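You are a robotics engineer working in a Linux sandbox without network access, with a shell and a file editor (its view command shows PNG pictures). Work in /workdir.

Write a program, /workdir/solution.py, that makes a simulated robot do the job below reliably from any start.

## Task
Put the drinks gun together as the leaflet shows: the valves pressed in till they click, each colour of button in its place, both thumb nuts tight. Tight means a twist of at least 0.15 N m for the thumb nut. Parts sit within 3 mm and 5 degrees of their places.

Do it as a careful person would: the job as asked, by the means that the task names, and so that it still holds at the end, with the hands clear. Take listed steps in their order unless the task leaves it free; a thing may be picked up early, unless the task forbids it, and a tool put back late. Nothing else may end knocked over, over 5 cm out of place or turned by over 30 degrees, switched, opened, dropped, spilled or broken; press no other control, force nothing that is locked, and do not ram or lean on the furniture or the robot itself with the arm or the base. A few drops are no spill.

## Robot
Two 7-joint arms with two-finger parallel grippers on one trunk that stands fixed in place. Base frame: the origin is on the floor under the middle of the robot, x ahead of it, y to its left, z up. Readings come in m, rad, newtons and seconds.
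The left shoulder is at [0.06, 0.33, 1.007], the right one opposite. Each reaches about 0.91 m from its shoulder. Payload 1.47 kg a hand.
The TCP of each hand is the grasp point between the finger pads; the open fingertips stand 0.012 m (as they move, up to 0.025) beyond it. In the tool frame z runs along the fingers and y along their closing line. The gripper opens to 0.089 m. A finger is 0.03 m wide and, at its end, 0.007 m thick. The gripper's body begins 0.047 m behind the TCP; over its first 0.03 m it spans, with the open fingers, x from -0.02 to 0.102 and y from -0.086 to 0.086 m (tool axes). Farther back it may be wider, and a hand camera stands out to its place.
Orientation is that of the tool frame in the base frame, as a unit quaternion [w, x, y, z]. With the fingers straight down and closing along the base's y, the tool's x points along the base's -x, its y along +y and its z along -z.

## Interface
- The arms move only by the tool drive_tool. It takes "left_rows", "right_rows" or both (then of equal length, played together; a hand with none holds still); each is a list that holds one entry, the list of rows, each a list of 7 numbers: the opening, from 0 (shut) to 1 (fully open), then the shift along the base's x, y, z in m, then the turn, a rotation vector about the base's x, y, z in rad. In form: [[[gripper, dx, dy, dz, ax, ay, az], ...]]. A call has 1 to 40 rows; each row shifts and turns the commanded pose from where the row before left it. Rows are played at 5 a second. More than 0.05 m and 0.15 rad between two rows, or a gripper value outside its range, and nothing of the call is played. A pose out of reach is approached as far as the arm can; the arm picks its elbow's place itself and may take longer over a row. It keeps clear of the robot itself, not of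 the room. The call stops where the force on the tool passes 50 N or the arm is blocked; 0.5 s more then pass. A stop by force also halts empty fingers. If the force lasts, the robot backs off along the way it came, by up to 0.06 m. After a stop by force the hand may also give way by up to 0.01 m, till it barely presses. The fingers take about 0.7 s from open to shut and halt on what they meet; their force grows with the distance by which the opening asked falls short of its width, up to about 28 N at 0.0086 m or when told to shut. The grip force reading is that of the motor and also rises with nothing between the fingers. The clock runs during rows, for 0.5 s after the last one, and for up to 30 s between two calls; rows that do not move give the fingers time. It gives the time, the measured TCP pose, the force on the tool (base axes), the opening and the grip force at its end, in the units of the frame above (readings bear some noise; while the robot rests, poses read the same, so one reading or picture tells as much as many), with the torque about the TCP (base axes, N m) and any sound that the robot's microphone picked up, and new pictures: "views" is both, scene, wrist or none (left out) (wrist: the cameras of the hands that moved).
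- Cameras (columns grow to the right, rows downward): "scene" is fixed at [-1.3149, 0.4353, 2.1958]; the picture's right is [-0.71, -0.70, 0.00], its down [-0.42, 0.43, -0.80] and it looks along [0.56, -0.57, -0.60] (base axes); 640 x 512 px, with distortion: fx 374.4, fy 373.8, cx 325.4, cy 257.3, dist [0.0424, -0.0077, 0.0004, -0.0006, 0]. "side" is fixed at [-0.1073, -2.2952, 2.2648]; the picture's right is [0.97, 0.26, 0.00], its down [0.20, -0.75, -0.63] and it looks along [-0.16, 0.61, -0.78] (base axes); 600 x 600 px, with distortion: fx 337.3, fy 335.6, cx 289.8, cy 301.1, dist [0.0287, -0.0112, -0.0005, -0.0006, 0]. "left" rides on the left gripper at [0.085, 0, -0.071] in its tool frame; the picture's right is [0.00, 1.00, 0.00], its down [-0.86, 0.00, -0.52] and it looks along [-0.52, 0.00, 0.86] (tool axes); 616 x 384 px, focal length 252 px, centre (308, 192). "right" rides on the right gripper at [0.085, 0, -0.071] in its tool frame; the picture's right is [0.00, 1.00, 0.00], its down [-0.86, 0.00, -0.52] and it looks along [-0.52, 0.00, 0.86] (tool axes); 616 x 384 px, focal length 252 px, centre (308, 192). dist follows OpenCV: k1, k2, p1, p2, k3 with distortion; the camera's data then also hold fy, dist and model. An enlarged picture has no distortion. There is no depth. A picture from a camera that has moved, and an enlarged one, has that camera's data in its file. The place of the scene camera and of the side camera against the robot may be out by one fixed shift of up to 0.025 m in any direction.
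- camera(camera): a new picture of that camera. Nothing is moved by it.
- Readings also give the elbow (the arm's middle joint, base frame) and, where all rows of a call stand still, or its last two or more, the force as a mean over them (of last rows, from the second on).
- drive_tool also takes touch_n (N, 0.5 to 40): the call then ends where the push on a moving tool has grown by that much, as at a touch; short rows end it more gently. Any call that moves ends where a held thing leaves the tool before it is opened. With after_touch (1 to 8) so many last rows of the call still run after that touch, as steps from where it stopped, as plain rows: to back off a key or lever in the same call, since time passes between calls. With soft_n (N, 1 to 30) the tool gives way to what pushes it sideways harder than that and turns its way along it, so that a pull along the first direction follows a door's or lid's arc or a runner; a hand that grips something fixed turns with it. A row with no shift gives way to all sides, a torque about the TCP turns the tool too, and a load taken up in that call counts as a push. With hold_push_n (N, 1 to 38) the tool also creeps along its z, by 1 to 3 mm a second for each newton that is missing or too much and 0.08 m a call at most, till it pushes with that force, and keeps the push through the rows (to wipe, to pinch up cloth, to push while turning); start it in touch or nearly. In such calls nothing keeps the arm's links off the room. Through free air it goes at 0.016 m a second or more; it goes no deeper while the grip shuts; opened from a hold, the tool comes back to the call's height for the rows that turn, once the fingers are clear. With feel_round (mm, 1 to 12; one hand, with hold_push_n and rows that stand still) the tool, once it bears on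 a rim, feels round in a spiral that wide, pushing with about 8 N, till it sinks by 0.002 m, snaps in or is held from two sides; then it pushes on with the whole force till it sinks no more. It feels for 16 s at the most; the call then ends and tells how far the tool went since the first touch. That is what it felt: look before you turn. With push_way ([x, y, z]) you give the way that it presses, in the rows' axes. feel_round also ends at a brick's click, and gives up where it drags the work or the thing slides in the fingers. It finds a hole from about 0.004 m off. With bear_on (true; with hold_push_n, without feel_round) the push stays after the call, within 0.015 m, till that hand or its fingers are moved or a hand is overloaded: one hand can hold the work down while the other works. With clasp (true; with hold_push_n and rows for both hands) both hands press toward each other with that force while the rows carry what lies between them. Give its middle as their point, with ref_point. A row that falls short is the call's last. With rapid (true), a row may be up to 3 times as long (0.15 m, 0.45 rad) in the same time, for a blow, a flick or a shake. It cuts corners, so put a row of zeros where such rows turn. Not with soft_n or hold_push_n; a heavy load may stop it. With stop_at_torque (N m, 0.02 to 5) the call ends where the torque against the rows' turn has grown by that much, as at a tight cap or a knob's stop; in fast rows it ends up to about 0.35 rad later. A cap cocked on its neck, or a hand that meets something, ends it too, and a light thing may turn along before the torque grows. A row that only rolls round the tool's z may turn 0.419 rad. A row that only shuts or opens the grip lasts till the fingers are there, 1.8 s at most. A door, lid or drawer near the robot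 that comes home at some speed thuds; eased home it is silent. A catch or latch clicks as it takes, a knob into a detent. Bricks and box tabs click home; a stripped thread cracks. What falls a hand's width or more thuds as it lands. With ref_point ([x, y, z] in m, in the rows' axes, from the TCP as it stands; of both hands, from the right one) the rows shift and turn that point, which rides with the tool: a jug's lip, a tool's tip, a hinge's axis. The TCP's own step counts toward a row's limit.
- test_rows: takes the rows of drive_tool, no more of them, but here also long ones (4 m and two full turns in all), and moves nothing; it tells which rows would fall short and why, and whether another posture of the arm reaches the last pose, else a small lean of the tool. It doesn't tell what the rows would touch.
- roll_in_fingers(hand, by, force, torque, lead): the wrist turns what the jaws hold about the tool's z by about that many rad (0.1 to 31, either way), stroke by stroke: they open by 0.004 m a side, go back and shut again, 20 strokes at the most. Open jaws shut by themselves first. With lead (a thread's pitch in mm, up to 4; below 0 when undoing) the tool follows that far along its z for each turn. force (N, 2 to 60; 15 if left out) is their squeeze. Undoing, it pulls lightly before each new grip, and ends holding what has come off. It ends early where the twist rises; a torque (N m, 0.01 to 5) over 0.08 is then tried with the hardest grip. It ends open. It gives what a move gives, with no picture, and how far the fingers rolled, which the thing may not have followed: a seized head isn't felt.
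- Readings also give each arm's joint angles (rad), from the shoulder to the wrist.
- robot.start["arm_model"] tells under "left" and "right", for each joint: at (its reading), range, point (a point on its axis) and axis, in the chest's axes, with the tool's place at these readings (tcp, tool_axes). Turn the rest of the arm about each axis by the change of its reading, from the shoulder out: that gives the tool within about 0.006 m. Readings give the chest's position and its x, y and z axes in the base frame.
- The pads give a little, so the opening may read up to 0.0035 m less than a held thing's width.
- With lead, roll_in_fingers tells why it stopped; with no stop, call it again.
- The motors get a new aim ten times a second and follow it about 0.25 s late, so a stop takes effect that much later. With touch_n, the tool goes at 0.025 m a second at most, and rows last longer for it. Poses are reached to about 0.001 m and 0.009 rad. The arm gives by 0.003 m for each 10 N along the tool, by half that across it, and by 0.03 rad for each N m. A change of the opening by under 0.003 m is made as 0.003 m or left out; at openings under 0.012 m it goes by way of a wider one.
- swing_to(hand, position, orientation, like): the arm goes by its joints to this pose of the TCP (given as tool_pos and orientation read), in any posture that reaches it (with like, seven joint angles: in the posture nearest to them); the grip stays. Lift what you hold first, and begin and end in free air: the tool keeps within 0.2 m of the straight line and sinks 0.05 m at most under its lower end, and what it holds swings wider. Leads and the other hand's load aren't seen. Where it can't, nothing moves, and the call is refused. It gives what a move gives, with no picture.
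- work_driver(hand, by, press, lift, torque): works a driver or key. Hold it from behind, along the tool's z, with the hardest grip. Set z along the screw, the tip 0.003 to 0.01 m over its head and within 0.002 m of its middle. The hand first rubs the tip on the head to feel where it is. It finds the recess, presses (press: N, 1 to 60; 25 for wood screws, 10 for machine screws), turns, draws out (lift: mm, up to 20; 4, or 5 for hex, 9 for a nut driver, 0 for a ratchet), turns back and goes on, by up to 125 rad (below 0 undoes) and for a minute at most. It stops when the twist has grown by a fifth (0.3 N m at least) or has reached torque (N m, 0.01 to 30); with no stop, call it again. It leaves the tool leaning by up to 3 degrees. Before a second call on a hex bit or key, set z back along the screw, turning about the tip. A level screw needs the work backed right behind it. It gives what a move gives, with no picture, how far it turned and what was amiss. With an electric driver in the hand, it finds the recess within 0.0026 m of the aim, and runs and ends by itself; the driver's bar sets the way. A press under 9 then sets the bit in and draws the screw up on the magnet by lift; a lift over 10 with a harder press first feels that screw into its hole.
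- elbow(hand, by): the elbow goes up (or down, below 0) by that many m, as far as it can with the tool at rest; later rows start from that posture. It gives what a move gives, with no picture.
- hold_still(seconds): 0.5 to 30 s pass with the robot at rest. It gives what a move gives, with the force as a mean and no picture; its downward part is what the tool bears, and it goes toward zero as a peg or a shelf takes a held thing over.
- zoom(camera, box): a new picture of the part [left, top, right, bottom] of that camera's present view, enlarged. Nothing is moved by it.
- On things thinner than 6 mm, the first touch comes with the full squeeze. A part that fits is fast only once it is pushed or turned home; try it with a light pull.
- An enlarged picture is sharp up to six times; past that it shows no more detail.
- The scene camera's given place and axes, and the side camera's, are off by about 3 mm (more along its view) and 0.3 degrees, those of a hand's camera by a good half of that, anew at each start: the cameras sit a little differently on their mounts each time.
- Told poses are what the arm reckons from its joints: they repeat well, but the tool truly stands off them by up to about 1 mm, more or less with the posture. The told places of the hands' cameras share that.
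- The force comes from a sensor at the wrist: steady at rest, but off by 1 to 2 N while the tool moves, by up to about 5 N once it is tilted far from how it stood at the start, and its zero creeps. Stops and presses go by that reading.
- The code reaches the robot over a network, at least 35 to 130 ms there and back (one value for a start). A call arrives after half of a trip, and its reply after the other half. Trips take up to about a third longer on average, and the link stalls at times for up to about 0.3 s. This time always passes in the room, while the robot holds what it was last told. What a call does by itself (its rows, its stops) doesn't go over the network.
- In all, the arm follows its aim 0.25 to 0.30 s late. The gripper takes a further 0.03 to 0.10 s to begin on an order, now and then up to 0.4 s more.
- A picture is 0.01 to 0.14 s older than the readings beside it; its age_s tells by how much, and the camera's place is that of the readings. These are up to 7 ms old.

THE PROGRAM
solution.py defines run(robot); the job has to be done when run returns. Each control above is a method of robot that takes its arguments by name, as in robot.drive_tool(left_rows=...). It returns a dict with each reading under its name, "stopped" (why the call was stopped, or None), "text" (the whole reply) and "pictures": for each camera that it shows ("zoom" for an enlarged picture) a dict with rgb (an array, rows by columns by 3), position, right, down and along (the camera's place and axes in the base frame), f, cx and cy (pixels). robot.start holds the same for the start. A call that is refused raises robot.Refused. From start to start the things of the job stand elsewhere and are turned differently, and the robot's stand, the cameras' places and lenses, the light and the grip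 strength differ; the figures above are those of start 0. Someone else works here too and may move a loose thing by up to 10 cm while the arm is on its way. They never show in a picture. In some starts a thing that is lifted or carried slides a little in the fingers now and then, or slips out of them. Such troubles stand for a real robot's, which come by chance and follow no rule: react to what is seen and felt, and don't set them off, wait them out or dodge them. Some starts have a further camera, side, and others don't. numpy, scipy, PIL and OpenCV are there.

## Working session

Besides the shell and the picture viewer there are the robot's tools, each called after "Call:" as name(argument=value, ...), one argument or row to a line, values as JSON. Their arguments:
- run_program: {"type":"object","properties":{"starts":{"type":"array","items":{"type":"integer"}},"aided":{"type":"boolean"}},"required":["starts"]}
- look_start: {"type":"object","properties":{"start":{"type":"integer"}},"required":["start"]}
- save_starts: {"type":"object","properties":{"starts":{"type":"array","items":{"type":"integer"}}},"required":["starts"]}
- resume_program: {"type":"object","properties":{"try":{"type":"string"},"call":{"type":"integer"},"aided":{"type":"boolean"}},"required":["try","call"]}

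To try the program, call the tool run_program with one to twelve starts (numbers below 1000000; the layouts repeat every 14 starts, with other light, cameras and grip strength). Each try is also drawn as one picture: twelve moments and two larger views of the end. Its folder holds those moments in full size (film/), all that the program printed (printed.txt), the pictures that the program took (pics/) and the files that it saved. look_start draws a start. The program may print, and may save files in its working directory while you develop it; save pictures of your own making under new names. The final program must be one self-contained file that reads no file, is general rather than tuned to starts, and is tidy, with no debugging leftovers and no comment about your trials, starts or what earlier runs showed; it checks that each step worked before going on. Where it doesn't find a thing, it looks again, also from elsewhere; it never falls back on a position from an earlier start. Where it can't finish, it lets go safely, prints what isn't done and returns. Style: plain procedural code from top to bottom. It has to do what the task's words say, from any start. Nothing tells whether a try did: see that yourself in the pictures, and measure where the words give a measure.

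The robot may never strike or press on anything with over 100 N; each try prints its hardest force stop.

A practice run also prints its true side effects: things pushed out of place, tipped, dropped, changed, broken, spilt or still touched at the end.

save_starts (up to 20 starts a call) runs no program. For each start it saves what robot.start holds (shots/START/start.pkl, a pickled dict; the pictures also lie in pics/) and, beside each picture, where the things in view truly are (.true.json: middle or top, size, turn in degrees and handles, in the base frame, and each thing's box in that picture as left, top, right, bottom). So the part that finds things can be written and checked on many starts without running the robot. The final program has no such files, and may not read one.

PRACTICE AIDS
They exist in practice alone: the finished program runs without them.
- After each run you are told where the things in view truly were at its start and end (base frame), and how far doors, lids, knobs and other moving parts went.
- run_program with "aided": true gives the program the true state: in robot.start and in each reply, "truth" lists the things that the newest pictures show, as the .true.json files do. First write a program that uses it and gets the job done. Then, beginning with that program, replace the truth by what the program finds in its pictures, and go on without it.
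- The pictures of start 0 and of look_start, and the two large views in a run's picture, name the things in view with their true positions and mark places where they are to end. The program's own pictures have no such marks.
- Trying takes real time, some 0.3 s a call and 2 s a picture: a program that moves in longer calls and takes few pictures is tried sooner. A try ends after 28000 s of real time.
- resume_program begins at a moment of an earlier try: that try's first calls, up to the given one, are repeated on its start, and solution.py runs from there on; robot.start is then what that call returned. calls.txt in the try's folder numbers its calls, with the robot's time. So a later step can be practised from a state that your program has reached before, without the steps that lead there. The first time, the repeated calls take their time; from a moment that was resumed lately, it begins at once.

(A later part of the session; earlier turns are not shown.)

```bash
cd /workdir; cat src/d_motion.py src/e_plan.py src/f_search.py
```

```text
# ---------------------------------------------------------------- moving and looking

def call(control, **arguments):
    try:
        reply = getattr(state["robot"], control)(**arguments)
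    except state["robot"].Refused as refusal:
        raise Trouble(f"{control} was refused: {refusal}") from refusal
    if "left_tool_pos" in reply:
        state["reading"] = reply
    trace(control, arguments, reply)  #DEV
    return reply


def reading(hand, name):
    return np.array(state["reading"][f"{hand}_{name}"])


def pose(hand):
    axes = Rotation.from_quat(np.roll(reading(hand, "orientation"), -1)).as_matrix()
    return reading(hand, "tool_pos") - state["sag"][hand] * UP, axes


def row(hand, shift=(0, 0, 0), rotation=(0, 0, 0)):
    return [float(v) for v in (np.clip(state["jaws"][hand] / FULL_OPENING, 0, 1), *shift, *rotation)]


def rows_through(hand, poses, pace, turn_pace=0.12):
    rows = []
    for (p0, a0), (p1, a1) in zip([state["aim"][hand]] + list(poses), poses):
        rotation = Rotation.from_matrix(a1 @ a0.T).as_rotvec()
        count = int(max(1, np.ceil(np.linalg.norm(p1 - p0) / pace), np.ceil(np.linalg.norm(rotation) / turn_pace)))
        rows += [row(hand, (p1 - p0) / count, rotation / count)] * count
    return rows


def play(hand, rows, **options):
    """Play rows and keep count of the commanded pose, which is finer than the motors' steps."""
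    track = [state["aim"][hand]]
    reply = call("drive_tool", **{f"{hand}_rows": [rows]}, **options)
    for step in np.repeat(np.array(rows) / 10, 10, axis=0):
        track.append((track[-1][0] + step[1:4], turn(step[4:]) @ track[-1][1]))
    place, axes = pose(hand)
    if "on the row's line" in reply["text"]:
        track.append(min(track, key=lambda p: np.linalg.norm(p[0] - place) + 0.01 * np.linalg.norm(p[1] - axes)))
    elif reply["stopped"] or "out of reach" in reply["text"]:
        track.append((place, axes))
    state["aim"][hand] = track[-1]
    if state["held"] and "left the tool" in (reply["stopped"] or ""):
        raise Trouble("the part slipped out of the fingers")
    return reply


def go(hand, *poses, pace=0.04, settle=0, **options):
    """Move through poses. Gives why the move was stopped, or None."""
    rows = rows_through(hand, poses, pace) + [row(hand)] * settle
    for first in range(0, len(rows), 40):
        stopped = play(hand, rows[first:first + 40], **options)["stopped"]
        if stopped:
            return stopped
    return None


def move(hand, *poses, **options):
    """Move through free air."""
    stopped = go(hand, *poses, **options)
    if "left the tool" in (stopped or ""):
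        stopped = go(hand, poses[-1], **options)
    if stopped or np.linalg.norm(pose(hand)[0] - poses[-1][0]) > 8 * MM:
        raise Trouble(f"the {hand} hand did not get where it was sent ({stopped or 'out of reach'})")


def settle_at(hand, target):
    """Go to a pose in free air and correct what the motors' coarse steps leave over."""
    move(hand, target, pace=0.01, settle=1)
    miss = (target[0] - pose(hand)[0]) * [1, 1, 0]
    if np.linalg.norm(miss) > 0.7 * MM:
        play(hand, [row(hand, 0.6 * miss), row(hand)])


def lift(hand, height, pace=0.01):
    move(hand, raised(state["aim"][hand], height), pace=pace)


def feel_down(hand, depth, touch=3.0, pace=1.5 * MM):
    """Sink straight down till the hand touches something. Gives whether it did."""
    state["rest_force"][hand] = reading(hand, "contact_force")
    return bool(go(hand, raised(state["aim"][hand], -depth), pace=pace, touch_n=touch))


def wiggle(hand):
    """Circle and twist a little, so that what the hand bears on can slip off an edge into its hole."""
    place, axes = state["aim"][hand]
    circuit = [(place + 1.3 * MM * heading(angle), about_z(0.012 * np.sin(1.5 * angle)) @ axes)
               for angle in np.arange(16) * np.pi / 4]
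    go(hand, *circuit, (place, axes), settle=2)


def set_jaws(hand, opening):
    state["jaws"][hand] = opening
    play(hand, [row(hand)])
    return float(reading(hand, "opening"))


def give(hand):
    """How the tool's pose yields to a force and a torque on it, as a 6 x 6 matrix."""
    model = state["arm_model"][hand]
    axes, origin, joints = np.array(state["reading"]["chest axes"]).T, np.zeros(3), []
    for point, axis, start, angle in zip(model["point"], model["axis"], model["at"], reading(hand, "joint angles")):
        point, axis = axes @ point + origin, axes @ unit(np.array(axis))
        joints.append((point, axis))
        step = turn(axis * (angle - start))
        axes, origin = step @ axes, step @ (origin - point) + point
    tcp = axes @ model["tcp"] + origin
    jacobian = np.array([[*np.cross(axis, tcp - point), *axis] for point, axis in joints]).T
    matrix = jacobian / JOINT_STIFFNESS @ jacobian.T
    tool = pose(hand)[1]
    matrix[:3, :3] += tool * TOOL_GIVE @ tool.T
    return matrix


def force(hand):
    return reading(hand, "contact_force") - state["rest_force"][hand]


def bear_down(hand, push):
    """Lean on what the hand touches with this force, straight down. Gives the reply."""
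    step = give(hand)[:, :3] @ (force(hand) - push * UP)
    return play(hand, [row(hand, step[:3] / 2, step[3:] / 2)] * 2 + [row(hand)] * 2)


def look(hand, point=None, span=None):
    """A picture from a hand; with a point, enlarged so that it is about span high there."""
    if point is None:
        raw = call("camera", camera=hand)["pictures"][hand]
    else:
        place, axes = pose(hand)
        seen = CAMERA_AXES @ ((point - place) @ axes - state["mount"][hand])
        centre, f = state["lens"][hand]
        half = centre * np.clip(f * span / (2 * centre[1] * max(seen[2], 0.02)), 1 / 6, 1)
        middle = np.clip(centre + f * seen[:2] / max(seen[2], 0.02), half, 2 * centre - half)
        box = [float(v) for v in (*(middle - half), *(middle + half))]
        raw = call("zoom", camera=hand, box=box)["pictures"]["zoom"]
    pic = prepared(raw, hand)
    pic.update(hand=hand, opening=float(reading(hand, "opening")))
    keep(pic)  #DEV
    return pic


def calibrate_camera(hand):
    """Find how the camera sits on its mount from the outline of the open fingers."""
    pic = look(hand, pose(hand)[0], 0.075)
    shift, _, support = fit_edges([(pic, moved(finger_model(), pic["tcp"], pic["tool"]))], pic["tcp"],
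                                  [slide(axis, 6 * MM) for axis in pic["tool"].T], step=0.8 * MM)
    if support > 0.55:
        state["mount"][hand] = state["mount"][hand] - shift @ pic["tool"]
        state["calibrated"].add(hand)
    log("mount", hand, state["mount"][hand] / MM, support)  #DEV


def begin(robot):
    state.clear()
    state.update(robot=robot, reading=robot.start, arm_model=robot.start["arm_model"], calibrated=set(),
                 rest_force={}, aim={}, jaws={}, told_mount={}, mount={}, lens={}, shoulder={},
                 working=None, held=None, gun=None, seen_from=None, built=[], loose=[], fixtures={},
                 first_views={}, wanted=[], mishaps=[], sag=dict.fromkeys(HANDS, 0.0))
    for hand in HANDS:
        raw = robot.start["pictures"][hand]
        axes = np.array([raw["right"], raw["down"], raw["along"]]).T @ CAMERA_AXES
        state["told_mount"][hand] = state["mount"][hand] = (raw["position"] - pose(hand)[0]) @ axes
        state["lens"][hand] = np.array([raw["cx"], raw["cy"]]), raw["f"]
        state["jaws"][hand], state["aim"][hand] = FULL_OPENING, pose(hand)
        state["shoulder"][hand] = robot.start["chest position"] + (
            np.array(robot.start["arm_model"][hand]["point"][0]) @ robot.start["chest axes"])


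# ---------------------------------------------------------------- room and reach

def hand_points(opening):
    """Points on the hand's outline, in the tool frame."""
    tip, points = fingertip(opening), []
    outline = [(x, 0.0) for x in np.arange(-15, 16, 3.0)]
    outline += [(way * (15 + 2 * (back > 40)), back) for way in (-1, 1) for back in np.arange(3, 88, 4.0)]
    for x, back in outline:
        thickness = np.interp(back, [0, 6, 30, 45, 55, 76, 90], [7.5, 12, 16, 34, 45, 45, 35])
        points += [(x * MM, side * (opening / 2 + out * MM), tip - back * MM)
                   for side in (1, -1) for out in (0, thickness / 2, thickness)]
    points += [(x, y, z) for x in np.linspace(-0.02, 0.102, 9) for y in (-0.035, 0, 0.035) for z in (-0.047, -0.1)]
    rings = [circle(0, 0, z, radius, 16)[:, :3] for radius, z in ((0.04, -0.085), (0.05, -0.13), (0.052, -0.19))]
    return np.vstack([points] + rings)


def load_points():
    """Points on the held part's outline, in the tool frame."""
    place, axes = state["held"]["in_hand"]
    return place + part_points(state["held"]["kind"]) @ axes.T


def block(place, yaw, half, top, radius=0.0, bottom=0.0):
    """An obstacle: a level box with its upright edges rounded by radius."""
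    return [place[0], place[1], yaw, half[0], half[1], radius, bottom, top]


def part_blocks(kind, place, axes):
    """A part in any pose as a few blocks."""
    if kind in PLATES:
        pieces = 1 if axes[2, 2] > 0.999 else 6
        half = np.append(PLATE_HALF / [pieces, pieces / 2 if pieces > 1 else 1], part_height(kind) / 2)
        middles = itertools.product(*[np.arange(h - whole, whole, 2 * h) for h, whole in zip(half, PLATE_HALF)], half[2:])
        extent = np.abs(about_z(-yaw_of(axes)) @ axes) @ half
        return [block(middle, yaw_of(axes), extent, middle[2] + extent[2], 0, middle[2] - extent[2])
                for middle in place + np.array(list(middles)) @ axes.T]
    axis, blocks = axes[:, 2], []
    lean, rise = np.hypot(*axis[:2]), abs(axis[2])
    for radius, bottom, top in STACKS[kind]:
        middle, half = place + axis * (bottom + top) / 2, (top - bottom) / 2
        extent = half * rise + radius * lean
        blocks.append(block(middle, np.arctan2(axis[1], axis[0]), (half * lean, radius * (1 - rise)),
                            middle[2] + extent, radius * rise, middle[2] - extent))
    return blocks


def obstacles(without=None):
    """The table with all that is known to stand on it, but for one loose part."""
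    if state["gun"] is None:
        return np.array([block((0, 0), 0, (9, 9), USUAL_TABLE_HEIGHT + 0.12)])
    (_, _, level), axes = state["gun"]
    blocks = [block((0, 0), 0, (9, 9), table_height())] + sum(state["fixtures"].values(), [])
    blocks += [block(on_gun([x, y, 0]), yaw_of(axes), half, level + top, 0, level + bottom)
               for x, y, *half, top, bottom in GUN_BLOCKS]
    blocks += [block(stud, 0, (0, 0), level + STUD_HEIGHT, 3 * MM, level) for stud in on_gun(STUDS)]
    for kind, seat in state["built"]:
        blocks += part_blocks(kind, on_gun(seat), axes)
    for part in state["loose"]:
        if part is not without:
            blocks += part_blocks(part["kind"], *part["pose"])
    return np.array(blocks)


def solid(blocks):
    """The same blocks with no space under them, as they are met from above."""
    return blocks * [1, 1, 1, 1, 1, 1, 0, 1]


def surroundings():
    """What stands round the kit is not mapped, so the hands had better stay high there."""
    return np.array([block(on_gun([x, y, 0]), yaw_of(state["gun"][1]), (0.3, 0.3), table_height() + 0.08)
                     for x, y in ((0.1, 0.57), (0.1, -0.57), (0.4, 0))])


def gaps(points, blocks):
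    """How far each point is from each block; below zero inside it."""
    x, y, yaw, half_x, half_y, radius, bottom, top = blocks.T
    dx, dy = points[..., :1] - x, points[..., 1:2] - y
    along = np.abs(dx * np.cos(yaw) + dy * np.sin(yaw)) - half_x
    across = np.abs(dy * np.cos(yaw) - dx * np.sin(yaw)) - half_y
    beside = np.hypot(along.clip(0), across.clip(0)) + np.maximum(along, across).clip(None, 0) - radius
    above = np.maximum(points[..., 2:] - top, bottom - points[..., 2:])
    return np.hypot(beside.clip(0), above.clip(0)) + np.maximum(beside, above).clip(None, 0)


def room(points, target, blocks):
    """The least gap between the blocks and points that ride with the tool."""
    return gaps(target[0] + points @ target[1].T, blocks).min()


def bearing(hand, place):
    offset = place - state["shoulder"][hand]
    return np.arctan2(offset[1], offset[0])


def reach_cost(hand, target):
    """How awkward a pose is for an arm: stretched, folded or twisted. Infinite if out of reach."""
    wrist = target[0] - 0.247 * target[1][:, 2] - state["shoulder"][hand]
    along = wrist @ target[1][:, 2]
    distance = np.hypot(along, np.sqrt(wrist @ wrist - along ** 2) - 0.076)
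    twist = wrap(yaw_of(target[1]) - bearing(hand, target[0]))
    most = 2.5 - 1.5 * np.hypot(*target[1][:2, 2])
    if not 0.13 < distance < 0.637 or abs(twist) > most:
        return np.inf
    return max(0, (distance - 0.61) / 0.02, (0.2 - distance) / 0.03) ** 2 + 1.8 * (twist / most) ** 2


def crowding(points, target, blocks):
    """The cost of a pose that is tight for room, off the mapped area or has failed before; infinite if blocked."""
    placed = target[0] + points @ target[1].T
    gap = gaps(placed, blocks).min()
    if gap < 0.5 * MM:
        return np.inf
    sideways = gaps(placed, blocks + [0, 0, 0, 0, 0, 0, 0, -MM]).min()
    outside = np.clip(-gaps(placed, surroundings()).min() / (3 * MM), 0, 8)
    failed = sum(np.linalg.norm(target[0] - place) < 0.008 and np.linalg.norm(target[1] - axes) < 0.25
                 for place, axes in state["mishaps"])
    return max(0, 2.5 - gap / (2 * MM)) ** 2 + 12 * max(0, 2 - sideways / MM) + outside + 15 * failed


def pose_cost(hand, target, points, blocks):
    """How awkward it is to come straight down to a pose; infinite if it can't be done."""
    cost = max(reach_cost(hand, target), reach_cost(hand, raised(target, 0.05)))
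    return cost + crowding(points, target, solid(blocks)) if np.isfinite(cost) else cost


def reachable(hand, poses):
    reply = call("test_rows", **{f"{hand}_rows": [rows_through(hand, poses, 0.2, 0.6)]})
    return "every row is in reach" in reply["text"]


def between(a, b, share):
    return a[0] + share * (b[0] - a[0]), turn(share * Rotation.from_matrix(b[1] @ a[1].T).as_rotvec()) @ a[1]


def steps_along(path):
    return (between(a, b, share) for a, b in zip(path, path[1:]) for share in
            np.linspace(0, 1, 3 + int(np.linalg.norm(b[0] - a[0]) / 0.012 + np.linalg.norm(b[1] - a[1]) / 0.2)))


def swing(hand, target):
    """Go by the joints to a pose, with the elbow up and the wrist in the middle of its range."""
    like = EASY_POSTURE.copy()
    like[0] = bearing(hand, target[0]) * state["arm_model"][hand]["axis"][0][2]
    call("swing_to", hand=hand, position=[float(v) for v in target[0]], like=[float(v) for v in like],
         orientation=[float(v) for v in np.roll(Rotation.from_matrix(target[1]).as_quat(), 1)])
    state["aim"][hand] = pose(hand)


def cramped(hand):
    """Whether the arm has wound a joint, other than the elbow, up to its end."""
    (low, high), angles = np.array(state["arm_model"][hand]["range"]).T, reading(hand, "joint angles")
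    return np.delete(np.minimum(angles - low, high - angles), 3).min() < 0.08


def travel(hand, goal):
    """Go to a pose by the lowest simple path on which the hand and its load clear everything.

    If the arm can't follow it, or ends up cramped, it swings there from above in an easy posture.
    """
    start, blocks, held = state["aim"][hand], obstacles(), state["held"]
    if state["gun"] is not None:
        blocks = np.vstack([blocks, surroundings()])
    points = hand_points(state["jaws"][hand])
    if held:
        points = np.vstack([hand_points(held["width"]), load_points()])
    needed = min(18 * MM, 0.9 * room(points, start, blocks), 0.9 * room(points, goal, blocks))

    def via(share, level):
        place, axes = between(start, goal, share)
        return np.append(place[:2], level), axes

    low = max(start[0][2], goal[0][2])
    high = max(low, blocks[:, -1].max() + 0.085)
    paths = [[goal]] + [[via(share, low), goal] for share in (0.7, 0.4, 0.0)]
    paths += [[via(a, level), via(b, level), goal] for level in (low, (low + high) / 2, high)
              for a, b in ((0.3, 0.7), (0.0, 0.7), (0.3, 1.0), (0.0, 1.0))]
    for path in paths:
        if all(room(points, step, blocks) >= needed for step in steps_along([start] + path)):
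            break
    pace = 0.03 if held else 0.04
    if reachable(hand, path):
        if go(hand, *path, pace=pace, settle=2):
            raise Trouble(f"the {hand} hand met something on its way")
        if not cramped(hand) and np.linalg.norm(pose(hand)[0] - goal[0]) < 8 * MM:
            return
    go(hand, raised(pose(hand), high + 0.04 - pose(hand)[0][2]), pace=pace)
    swing(hand, via(1.0, high + 0.04))
    move(hand, goal, pace=pace, settle=2)


def park(hand):
    """Take a hand up and back beside the trunk."""
    state["jaws"][hand] = FULL_OPENING
    shoulder, (place, axes) = state["shoulder"][hand], state["aim"][hand]
    if place[2] < shoulder[2] - 0.05:
        go(hand, (np.append(place[:2], shoulder[2] - 0.05), axes))
    swing(hand, (shoulder + [0.3, 0.15 * shoulder[1], 0.03], leaning(0, 0.5)))


def use(hand):
    """One hand works at a time; the other one waits out of its way."""
    if state["working"] not in (None, hand):
        park(state["working"])
    state["working"] = hand


# ---------------------------------------------------------------- looking round

def look_down(point, height, yaw, hand=None):
    """Bring a camera with open fingers over a point, so that it looks straight down. Gives the hand."""
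    options = []
    for candidate, back, swivel, higher in itertools.product([hand] if hand else HANDS, (0.05, 0.09, 0.14),
                                                             (0, 0.4, -0.4), (0, 0.04, 0.08)):
        axes = leaning(yaw + swivel, 0.54 + (back - 0.05) / height)
        target = point - back * heading(yaw + swivel) + (height + higher) * UP - axes @ CAMERA_PLACE, axes
        cost = 30 * back + 5 * abs(swivel) + 15 * higher + 3 * (candidate != state["working"])
        cost += reach_cost(candidate, target)
        if np.isfinite(cost) and (state["gun"] is None or room(hand_points(FULL_OPENING), target, obstacles()) > 0.015):
            options.append((cost, candidate, target))
    for _, hand, target in sorted(options, key=lambda option: option[0])[:16:3]:
        use(hand)
        state["jaws"][hand] = FULL_OPENING
        try:
            travel(hand, target)
        except Trouble:
            continue
        if hand not in state["calibrated"]:
            calibrate_camera(hand)
        return hand
    raise Trouble("a place to look at is out of reach")


def gun_at(place, yaw):
    """Take a near look at a hole pattern. Gives the gun's pose if that is what it is."""
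    yaw = wrap(yaw - np.arctan2(place[1], place[0]), np.pi) + np.arctan2(place[1], place[0])
    hand = look_down(place, 0.22, yaw)
    pic = look(hand, place, 0.22)
    model = in_view(pic, moved(work_model(), place, about_z(yaw)))
    shift, rotation, support = fit_edges([(pic, model)], place, [slide(axis, 9 * MM) for axis in np.eye(3)]
                                         + [spin(UP, 0.05)], step=1.2 * MM)
    place, axes = place + shift, rotation @ about_z(yaw)
    ends = [np.median(colours_at(pic, disc(place + way * 0.085 * axes[:, 0], 0.01))) for way in (-1, 1)]
    log("gun_at", place / MM, np.degrees(yaw_of(axes)), support, np.array(ends))  #DEV
    if support < 0.55 or min(ends) > 0.8:
        return None
    return place, axes @ about_z(np.pi * np.argmin(ends))


def find_gun():
    """Search the space before the robot for the gun's six bores, first where the hands point."""
    middle = pose("left")[0] + pose("right")[0]
    ahead = np.arctan2(middle[1], middle[0])
    for hand in HANDS:
        park(hand)
    for swivel, distance in itertools.product((0, 0.5, -0.5, 1.0, -1.0), (0.68, 0.5)):
        point = distance * heading(ahead + swivel) + (USUAL_TABLE_HEIGHT + GUN_HEIGHT) * UP
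        pic = look(look_down(point, 0.27, ahead + swivel))
        patterns = hole_patterns(pic, point[2], 7.8 * MM)
        log("patterns", [(round(s, 2), np.round(p, 3)) for s, p, _ in patterns])  #DEV
        for _, place, yaw in [pattern for pattern in patterns if pattern[0] > 0.4][:2]:
            state["gun"] = gun_at(place, yaw)
            if state["gun"] is not None:
                return
    raise Trouble("the gun was not found")


def feel_gun_height():
    """Touch the gun between its bores with each hand that reaches it.

    That tells its height, and the table's, better than a picture, and how far the two arms' readings differ.
    """
    first = state["working"]
    for hand in sorted(HANDS, key=lambda hand: hand != first):
        target = corner_pose(on_gun([12.5 * MM, 0, 0]), yaw_of(state["gun"][1]), 0.66, 0.0)
        if hand != first and not np.isfinite(reach_cost(hand, raised(target, 0.045))):
            continue
        use(hand)
        state["jaws"][hand] = 0.0
        travel(hand, raised(target, 0.06))
        move(hand, raised(target, 8 * MM), settle=1)
        if not feel_down(hand, 18 * MM):
            raise Trouble("the gun is not where it was seen")
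        error = pose(hand)[0][2] - target[0][2] - 0.4 * MM
        if hand == first:
            state["gun"] = raised(state["gun"], error)
        else:
            state["sag"][hand], state["aim"][hand] = error, raised(state["aim"][hand], -error)
        log("gun height", hand, state["gun"][0][2] / MM, error / MM)  #DEV
        lift(hand, 0.05, pace=0.025)


def inspect_gun(hand, yaw):
    """Measure the gun's place anew, for it has some play in its stand. Gives the picture."""
    place, axes = state["gun"]
    look_down(place + 0.025 * heading(yaw), 0.19, yaw, hand)
    pic = look(hand, place, 0.15)
    freedoms = level_slides(4 * MM) + [spin(UP, 0.02)] * all(kind == "valve" for kind, _ in state["built"])
    shift, rotation, support = fit_edges([(pic, in_view(pic, moved(work_model(), place, axes)))], place, freedoms)
    log("gun", shift / MM, yaw_of(rotation), support, (place + shift) / MM)  #DEV
    if support > 0.4:
        state["gun"], state["seen_from"] = (place + shift, rotation @ axes), (hand, yaw)
    return pic


def look_over(views):
    """Pictures of the table from some viewpoints, each with the first one that was taken from there."""
    pairs = []
    for view in views:
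        x, y, height, aim, span = view
        first = state["first_views"].get(view, {})
        try:
            hand = look_down(on_gun([x, y, -GUN_HEIGHT]), height, yaw_of(state["gun"][1]), first.get("hand"))
        except Trouble:
            continue
        pic = look(hand, on_gun([x, aim, -GUN_HEIGHT]), span)
        pairs.append((pic, state["first_views"].setdefault(view, pic)))
    return pairs


def known_parts():
    """The kind and pose of each part that is known to be loose or built in."""
    return ([(part["kind"], *part["pose"]) for part in state["loose"]]
            + [(kind, on_gun(seat), state["gun"][1]) for kind, seat in state["built"]])


def missing(name):
    return state["wanted"].count(name) > sum(part["name"] == name for part in state["loose"])


def note_laid_out(part):
    """Add a part of the kit as it is laid out to the loose ones, with the rest that it lies on."""
    kind, (place, axes), fixtures = part["kind"], part["pose"], state["fixtures"]
    state["fixtures"] = {}
    taken = gaps(place[None], solid(obstacles()[1:])).min() < 4 * MM
    state["fixtures"] = fixtures
    in_rack = "rack" in fixtures and gaps(place[None], np.array(fixtures["rack"])).min() < 0
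    if taken or not missing(part["name"]) or (in_rack and kind != "valve"):
        return
    if kind in PLATES:
        place[2] = table_height() + REST_HEIGHT
        fixtures[kind] = [block(place + axes @ [x, 0, 0], yaw_of(axes), half, place[2]) for x, half in
                          ((0.038, (0.005, 0.039)), (-0.038, (0.005, 0.039)), (0, (0.038, 0.005)))]
    elif "rack" in fixtures and not in_rack:
        place[2] = table_height()
    state["loose"].append(part)


def survey_kit():
    """Find the parts as they are laid out on both sides of the gun."""
    pics = [pic for pic, _ in look_over(USUAL_VIEWS) if pic["eye"][2] > table_height() + 0.28]
    racks = [rack for pic in pics for rack in racks_in(pic)]
    if racks:
        state["fixtures"]["rack"] = [max(racks, key=lambda rack: rack[3] * rack[4])]
    found = [part for pic in pics for part in plates_in(pic) + round_parts_in(pic)]
    for part in sorted(found, key=lambda part: (part["kind"] not in PLATES, -part["support"])):
        note_laid_out(part)
    log("loose", *[f"{p['name'][:6]}{np.round(p['pose'][0] / MM)}{p['support']:.2f}" for p in state["loose"]])  #DEV
```

```bash
cd /workdir; cat src/g_handle.py src/g_stray.py
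```

```text
# ---------------------------------------------------------------- taking and placing

def grip_pose(kind, place, yaw, tilt, shift=0.0, roll=0.0, higher=0.0):
    """The tool's pose for holding an upright part whose foot is at place."""
    grip = GRIPS[kind]
    corner = place + (grip["height"] + higher) * UP + (shift - grip["behind"]) * heading(yaw)
    return corner_pose(corner, yaw, tilt, grip["width"], roll)


def pick_pose(part, angle, style):
    """The tool's pose for taking a part as it lies, turned by angle from the part's own yaw."""
    (place, axes), (offset, tool) = part["pose"], grip_pose(part["kind"], np.zeros(3), angle, *style)
    return place + axes @ offset, axes @ tool


def plans_for(part, seats, hand):
    """The ways for a hand to take a part and to put it on one of the seats, each with its cost.

    A plate close to the gun is taken off its middle or with the hand rolled away, one that lies flat higher up.
    """
    kind, blocks = part["kind"], obstacles(part)
    taking, leaving = hand_points(GRIPS[kind]["take"]), hand_points(GRIPS[kind]["release"])
    turns, shifts, rolls, heights = np.radians(np.arange(-180, 180, 15)), [0], [0], [0]
    if kind in PLATES:
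        turns, shifts, rolls = (0, np.pi), (0, -0.01, 0.01), (0, -0.08, 0.08, -0.16, 0.16, -0.24, 0.24)
        heights = [0, 1.3 * MM - GRIPS[kind]["height"]]
    for style in itertools.product((0.45, 0.55, 0.65, 0.75), shifts, rolls, heights):
        tilt, shift, roll, higher = style
        base = ((tilt - 0.65) / 0.14) ** 2 + 250 * abs(shift) + 30 * abs(roll) + 2000 * higher
        base += 4 * (hand != state["working"])
        picks = [pick_pose(part, angle, style) for angle in turns]
        pick_costs = [pose_cost(hand, pick, taking, blocks) for pick in picks]
        for seat, end_turn in itertools.product(seats, turns) if np.isfinite(min(pick_costs)) else ():
            foot = on_gun(seat) + (ENTRIES[kind]["deepest"] + 0.04 * abs(roll)) * UP
            yaw = yaw_of(state["gun"][1]) + end_turn
            end = grip_pose(kind, foot, yaw, *style)
            end_cost = pose_cost(hand, end, leaving, blocks)
            if kind == "nut":
                end_cost += reach_cost(hand, grip_pose(kind, foot, yaw - NUT_STROKE, tilt))
            for pick, pick_cost, pick_turn in zip(picks, pick_costs, turns):
                straight = kind in PLATES or (kind == "button" and pick_turn == end_turn)
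                cost = base + pick_cost + end_cost + 0.2 * abs(pick_turn - end_turn)
                cost += 7 * (kind == "button" and not straight)
                if np.isfinite(cost):
                    yield {"cost": cost, "hand": hand, "seat": seat, "style": style, "tilt": tilt, "pick": pick,
                           "pick_turn": pick_turn, "pick_cost": pick_cost, "end": end, "yaw": yaw, "straight": straight}


def best_plan(part, seats):
    """The easiest way to take a part straight to one of the seats, or None."""
    if part["pose"][1][2, 2] < (0.7 if part["kind"] in PLATES else 0.999):
        return None
    plans = sorted((plan for hand in HANDS for plan in plans_for(part, seats, hand)), key=lambda plan: plan["cost"])
    if not plans:
        return None
    hand = plans[0]["hand"]
    use(hand)
    for plan in [plan for plan in plans if plan["hand"] == hand and plan["cost"] < plans[0]["cost"] + 6][:24:3]:
        pick, end = plan["pick"], plan["end"]
        if reachable(hand, [raised(pick, 0.1), pick, raised(pick, 0.1), raised(end, 0.05), end]):
            return plan
    return plans[0]


def measure_loose(hand, part):
    """Measure a part from close above, where the hand now is. Gives whether it shows there."""
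    kind, (place, axes) = part["kind"], part["pose"]
    pic = look(hand, middle_of(kind, place, axes), 0.16 if kind in PLATES else 0.06)
    freedoms = level_slides(6 * MM) + [spin(UP, 0.06)] if kind in PLATES else level_slides(9 * MM)
    fitted, support = match_part([pic], part["name"], part["pose"], freedoms, step=(0.8 if kind in PLATES else 0.5) * MM)
    log("measure", part["name"], (fitted[0] - place) / MM, fitted[0] / MM, support)  #DEV
    if support < (0.5 if kind in PLATES else 0.38):
        return False
    if kind == "button" and axes[2, 2] > 0.999:
        fitted = fitted[0], about_z(label_yaw(pic, fitted[0], yaw_of(axes)))
    part["pose"] = fitted
    return True


def grasp(hand, part, approach, width, slack=3 * MM, in_hand=None):
    """Follow the approach till the open jaws are round a part, and shut them."""
    state["mishaps"].append(approach[-1])
    if go(hand, *approach[1:], pace=5 * MM, touch_n=5):
        raise Trouble("the fingers met something on their way to it")
    shut = set_jaws(hand, 0.0) + MM
    if shut < 6 * MM or abs(shut - width) > slack:
        raise Trouble("the fingers did not shut on it")
    state["mishaps"].pop()
    state["loose"] = [other for other in state["loose"] if other is not part]
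    place, axes = pose(hand)
    in_hand = in_hand or ((part["pose"][0] - place) @ axes, axes.T @ part["pose"][1])
    state["held"] = dict(part, in_hand=in_hand, width=max(width, shut))


def take(part, plan):
    hand, kind, yaw = plan["hand"], part["kind"], yaw_of(part["pose"][1])
    state["jaws"][hand] = GRIPS[kind]["take"]
    travel(hand, raised(plan["pick"], 0.075 if kind in PLATES else 0.04))
    if not measure_loose(hand, part):
        raise Trouble("it is no longer where it was seen")
    label_turn = (yaw_of(part["pose"][1]) - yaw) * (kind == "button")
    target = pick_pose(part, plan["pick_turn"] - label_turn, plan["style"])
    move(hand, raised(target, 0.04), settle=1)
    grasp(hand, part, [raised(target, 0.04), target], GRIPS[kind]["width"])
    move(hand, raised(target, 0.012), raised(target, 0.04), pace=7 * MM)


def holding(hand):
    return bool(state["held"]) and state["jaws"][hand] == 0 and reading(hand, "opening") > 5 * MM


def held_pose(hand):
    (place, axes), (offset, turned) = pose(hand), state["held"]["in_hand"]
    return place + axes @ offset, axes @ turned


def measure_held(hand):
    """See how the part now sits between the pads: it can slide along them and pitch."""
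    if not holding(hand):
        raise Trouble("the part slipped out of the fingers")
    kind, (place, axes), start = state["held"]["kind"], pose(hand), held_pose(hand)
    ahead, side = start[1].T[:2] if kind in PLATES else (heading(yaw_of(axes)), axes[:, 1])
    pic = look(hand, start[0] + part_height(kind) * UP, 0.15 if kind in PLATES else 0.05)
    if kind in PLATES:
        fitted, support = fit_part([pic], kind, *start, [slide(ahead, 8 * MM), slide(side, 0.8 * MM), slide(UP, 3 * MM),
                                                       spin(side, 0.1)], step=0.8 * MM)
        fitted, support = fit_part([pic], kind, *fitted, [slide(side, MM), slide(UP, MM), spin(ahead, 0.1), spin(UP, 0.01)])
    else:
        fitted, support = fit_part([pic], kind, *start, [slide(ahead, 7 * MM), slide(side, MM)])
        pitched, better = fit_part([pic], kind, *fitted, [slide(ahead, 5 * MM), spin(side, 0.25)])
        log("  pitched", (pitched[0] - start[0]) @ ahead / MM, Rotation.from_matrix(pitched[1] @ start[1].T).as_rotvec() @ side, better)  #DEV
        if better > support + 0.04:
            fitted, support = pitched, better
    log("held", np.array([ahead, side, UP]) @ (fitted[0] - start[0]) / MM, np.array([ahead, side, UP]) @ Rotation.from_matrix(fitted[1] @ start[1].T).as_rotvec() / MM, support)  #DEV
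    if support > 0.3:
        state["held"]["in_hand"] = (fitted[0] - place) @ axes, axes.T @ fitted[1]


def seat_pose(plan):
    """The tool's pose that has the held part upright on its seat."""
    offset, turned = state["held"]["in_hand"]
    axes = plan["end"][1]
    axes = Rotation.align_vectors([UP], [axes @ turned[:, 2]])[0].as_matrix() @ axes
    if plan["straight"]:
        askew = wrap(yaw_of(state["gun"][1]) - yaw_of(axes @ turned), np.pi)
        axes = about_z(np.clip(askew, -0.12, 0.12)) @ axes
    return on_gun(plan["seat"]) - axes @ offset, axes


def work_in(hand, kind, level):
    """Sink the held part toward its seat, pushing harder where it sticks. Gives the height left over it."""
    entry = ENTRIES[kind]
    feel_down(hand, pose(hand)[0][2] - level - entry["deepest"])
    for push in entry["pushes"]:
        left = pose(hand)[0][2] - level
        log("left", push, left / MM)  #DEV
        if left < entry["deepest"] + 2 * MM or (push > 8 and left > entry["rim"] - 1.2 * MM):
            break
        bear_down(hand, push)
        if kind in PLATES:
            wiggle(hand)
            if force(hand)[2] < push - 1:
                rest = pose(hand)[0][2] - level - entry["deepest"]
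                go(hand, raised(state["aim"][hand], -rest), pace=1.5 * MM, touch_n=3)
    left = pose(hand)[0][2] - level
    if force(hand)[2] > 2.5:
        bear_down(hand, 0)
    return left


def insert(plan):
    """Work the held part into its seat, a little aside if it lands on the rim. Gives the height left over the seat."""
    hand, kind = plan["hand"], state["held"]["kind"]
    entry = ENTRIES[kind]
    travel(hand, raised(seat_pose(plan), obstacles()[:, -1].max() + 0.015 - on_gun(plan["seat"])[2]))
    for again, aside in enumerate(np.array([(0, 0), (0, 0), (1.5, 0), (-1.5, 0), (0, 1.3), (0, -1.3)]) * MM):
        measure_held(hand)
        place, axes = seat_pose(plan)
        place = place + about_z(plan["yaw"]) @ np.append(aside, 0)
        settle_at(hand, raised((place, axes), entry["rim"] + 5 * MM))
        left = work_in(hand, kind, place[2])
        log("in", left / MM, (pose(hand)[0] - place) / MM)  #DEV
        if left < entry["will do" if again else "well in"] and holding(hand):
            return left
        move(hand, raised(pose(hand), entry["rim"] + 8 * MM - left), pace=6 * MM, settle=1)
    raise Trouble("it would not go into its place")


def release(hand):
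    set_jaws(hand, GRIPS[state["held"]["kind"]]["release"])
    state["held"] = None


# ---------------------------------------------------------------- parts that have fallen or been moved

def colour_spots(pic, before, name):
    """Points, each with a score, where the colour of a round part shows that no known part explains."""
    alike, blur = likeness(pic, name), 4.5 * MM * pic["f"] / (pic["eye"][2] - table_height())
    score = alike * (0.4 + 0.6 * (1 if pic is before else novelty(pic, before)))
    for kind, place, axes in known_parts():
        if kind in ("button", "nut") or name in ("valve", "white button"):
            outline = np.int32(project(pic, place + 1.15 * part_points(kind) @ axes.T).clip(-9999, 9999))
            score *= cv2.fillConvexPoly(np.ones(score.shape), cv2.convexHull(outline), 0.5 * (kind in PLATES))
    score = cv2.GaussianBlur(score, (0, 0), blur) - 0.7 * cv2.GaussianBlur(alike, (0, 0), 3 * blur)
    rows, columns = np.nonzero((score == maximum_filter(score, 21)) & (score > 0.06))
    blocks, spots = obstacles(), []
    for value, *pixel in sorted(zip(score[rows, columns], columns, rows), reverse=True)[:8]:
        ray = np.linspace(on_level(pic, pixel, table_height() + 0.12), on_level(pic, pixel, table_height()), 120)
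        clear = gaps(ray, blocks).min(axis=1)
        landing = np.argmax(clear < MM)
        spots += [(value, ray[max(landing - 6, 0)], 0.0), (0.5 * value, ray[np.argmax(clear < 6 * MM)], 0.0)]
    return spots


def suspects(name, views):
    """Points, the likeliest first, where a missing part may be, each with a guess at its yaw."""
    if name in PLATES:
        spots = [spot for pic, _ in views for height in (0.015, 0.045, 0.09)
                 for spot in hole_patterns(pic, table_height() + height, PLATES[name]["hole"])]
    else:
        spots = [spot for pic, before in views for spot in colour_spots(pic, before, name)]
    chosen = []
    for _, point, yaw in sorted(spots, key=lambda spot: -spot[0]):
        if in_kit_area(point, 0.1) and all(np.linalg.norm(point - other) > 0.018 for other, _ in chosen):
            chosen.append((point, yaw))
    return chosen


def two_looks(point, span):
    """Two pictures of what lies at a point, from places well apart that have a clear sight of it."""
    ball, blocks = point + 8 * MM * np.vstack([np.eye(3), -np.eye(3)[:2]]), obstacles()

    def drawback(spot):
        sight = sight_lines(ball, spot + 0.19 * UP, 0.15, 3 * MM)[:, 2:]
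        return np.mean(gaps(sight, blocks).min(axis=(1, 2)) < 0) + np.linalg.norm(spot - point)

    spots = [point + state["gun"][1] @ [x, y, 0] for x in (-0.05, 0.01, 0.06)
             for y in (-0.2, -0.13, -0.06, 0.0, 0.06, 0.13, 0.2)]
    pics, eyes = [], []
    for spot in sorted(spots, key=drawback):
        if all(np.linalg.norm(spot - other) > 0.1 for other in eyes):
            try:
                pic = look(look_down(spot, 0.19, yaw_of(state["gun"][1])), point, span)
            except Trouble:
                continue
            if not pics or np.linalg.norm(pic["eye"] - pics[0]["eye"]) > 0.07:
                pics.append(pic)
                eyes.append(spot)
            if len(pics) == 2:
                return pics
    raise Trouble("a place can't be seen from two sides")


def tipped(yaw, tilt):
    """The axes of a round part whose top has fallen by tilt toward yaw."""
    return about_z(yaw) @ turn([0, tilt, 0])


def fit_stray(pics, name, point, yaw):
    """Fit a part in any attitude near a point to two pictures. Gives its pose and how well it fits."""
    ray = unit(point - pics[0]["eye"])
    side = unit(np.cross(ray, pics[1]["eye"] - point))
    if name in PLATES:
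        attitudes = [about_z(yaw + askew) @ turn([roll, pitch, 0]) for askew in (-0.08, -0.04, 0, 0.04, 0.08)
                     for roll in (-0.6, -0.35, 0, 0.35, 0.6) for pitch in (-0.6, -0.35, 0, 0.35, 0.6)]
        stages = (1, (10, 10, 0), 0, 2.5, 12), (2, (3, 3, 27), 0, 2.5, 5), (2, (2, 2, 4), 0.2, 2.5, 2)
    else:
        attitudes = [tipped(2 * np.pi * share / count, np.radians(tilt)) for tilt, count in
                     ((0, 1), (35, 10), (68, 20), (92, 24), (115, 20), (145, 10), (180, 1)) for share in range(count)]
        stages = (1, (15, 15, 0), 0, 1.3, 20), (2, (2, 2, 18), 0, 1.3, 6), (2, (1, 1, 2.5), 0.2, 1.2, 1)
    fits = [((point - middle_of(kind_of(name), 0, axes), axes), 0.0) for axes in attitudes]
    for count, reaches, lean, step, kept in (*stages, (2, (0.6, 0.6, 1.2), 0.04, 0.8, 1)):
        slides = [slide(way, reach * MM) for way, reach in zip((side, np.cross(ray, side), ray), reaches) if reach]
        fits = [match_part(pics[:count], name, start, slides + [
            spin(axis, lean * share) for axis, share in zip(start[1].T, (1, 1, 0.15 * (name in PLATES))) if lean * share],
            step=step * MM, polished=int(lean > 0)) for start, _ in fits]
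        fits = sorted(fits, key=lambda fit: -fit[1])[:kept]
    return fits[0]


def settled(kind, place, axes):
    """A measured pose, made level if it nearly is and put down on what is right under it."""
    middle = middle_of(kind, place, axes)
    if abs(axes[2, 2]) > np.cos(0.04 if kind in PLATES else 0.12):
        axes = Rotation.align_vectors([UP * np.sign(axes[2, 2])], [axes[:, 2]])[0].as_matrix() @ axes
    place = middle - middle_of(kind, 0, axes)
    points, blocks = place + part_points(kind) @ axes.T, obstacles()
    heights = points[:, 2:] - blocks[:, -1]
    over = (gaps(points * [1, 1, 0], solid(blocks) - [0, 0, 0, 0, 0, 0, 1, 0]) < -MM) & (heights > -4 * MM)
    gap = heights[over].min(initial=1.0)
    return place - UP * gap * (gap < 4 * MM), axes


def locate(name, point, yaw=0.0):
    """Look closely whether a part that is not known yet rests near a point. Gives it, or None."""
    kind = kind_of(name)
    pics = two_looks(point, 0.17 if kind in PLATES else 0.08)
    fitted, support = fit_stray(pics, name, point, yaw)
    place, axes = settled(kind, *fitted)
    gap = gaps(fitted[0] + part_points(kind) @ fitted[1].T, obstacles()).min()
    known = any(other[0] == kind and np.linalg.norm(middle_of(*other) - middle_of(kind, place, axes)) < 8 * MM
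                for other in known_parts())
    log("locate", name, point / MM, middle_of(kind, *fitted) / MM, axes[:, 2], support, "gap", gap / MM, known)  #DEV
    if support < (0.5 if kind in PLATES else 0.38) or known:
        return None
    if kind in STACKS and axes[2, 2] > 0.999:
        axes = about_z(label_yaw(pics[0], place, yaw_of(state["gun"][1])) if kind == "button" else 0)
    sure = support > 0.48 and (-3.6 * MM < gap < 5 * MM or (kind in STACKS and axes[2, 2] > 0.95))
    return {"kind": kind, "name": name, "pose": (place, axes), "support": support, "sure": sure}


def still_there(part, pics):
    fits = [match_part([pic], part["name"], part["pose"], level_slides(2.5 * MM), step=0.8 * MM, polished=1)
            for pic in pics]
    log("  still", part["name"], np.array([support for _, support in fits]))  #DEV
    return max(support for _, support in fits) > 0.45


def take_stock():
    """Look the table over again: keep the parts that are where they were, and search for the others."""
    views, doubtful = look_over(USUAL_VIEWS), []
    state["loose"] = [part for part in state["loose"] if still_there(part, [pic for pic, _ in views])]
    for further in (False, True):
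        names = [name for name in dict.fromkeys(state["wanted"]) if missing(name)]
        if names and further:
            views = look_over(FURTHER_VIEWS)
        for name in names:
            for point, yaw in suspects(name, views)[:8]:
                part = locate(name, point, yaw) if missing(name) else None
                if part:
                    (state["loose"] if part["sure"] else doubtful).append(part)
    for part in sorted(doubtful, key=lambda part: -part["support"]):
        if missing(part["name"]):
            state["loose"].append(part)
```

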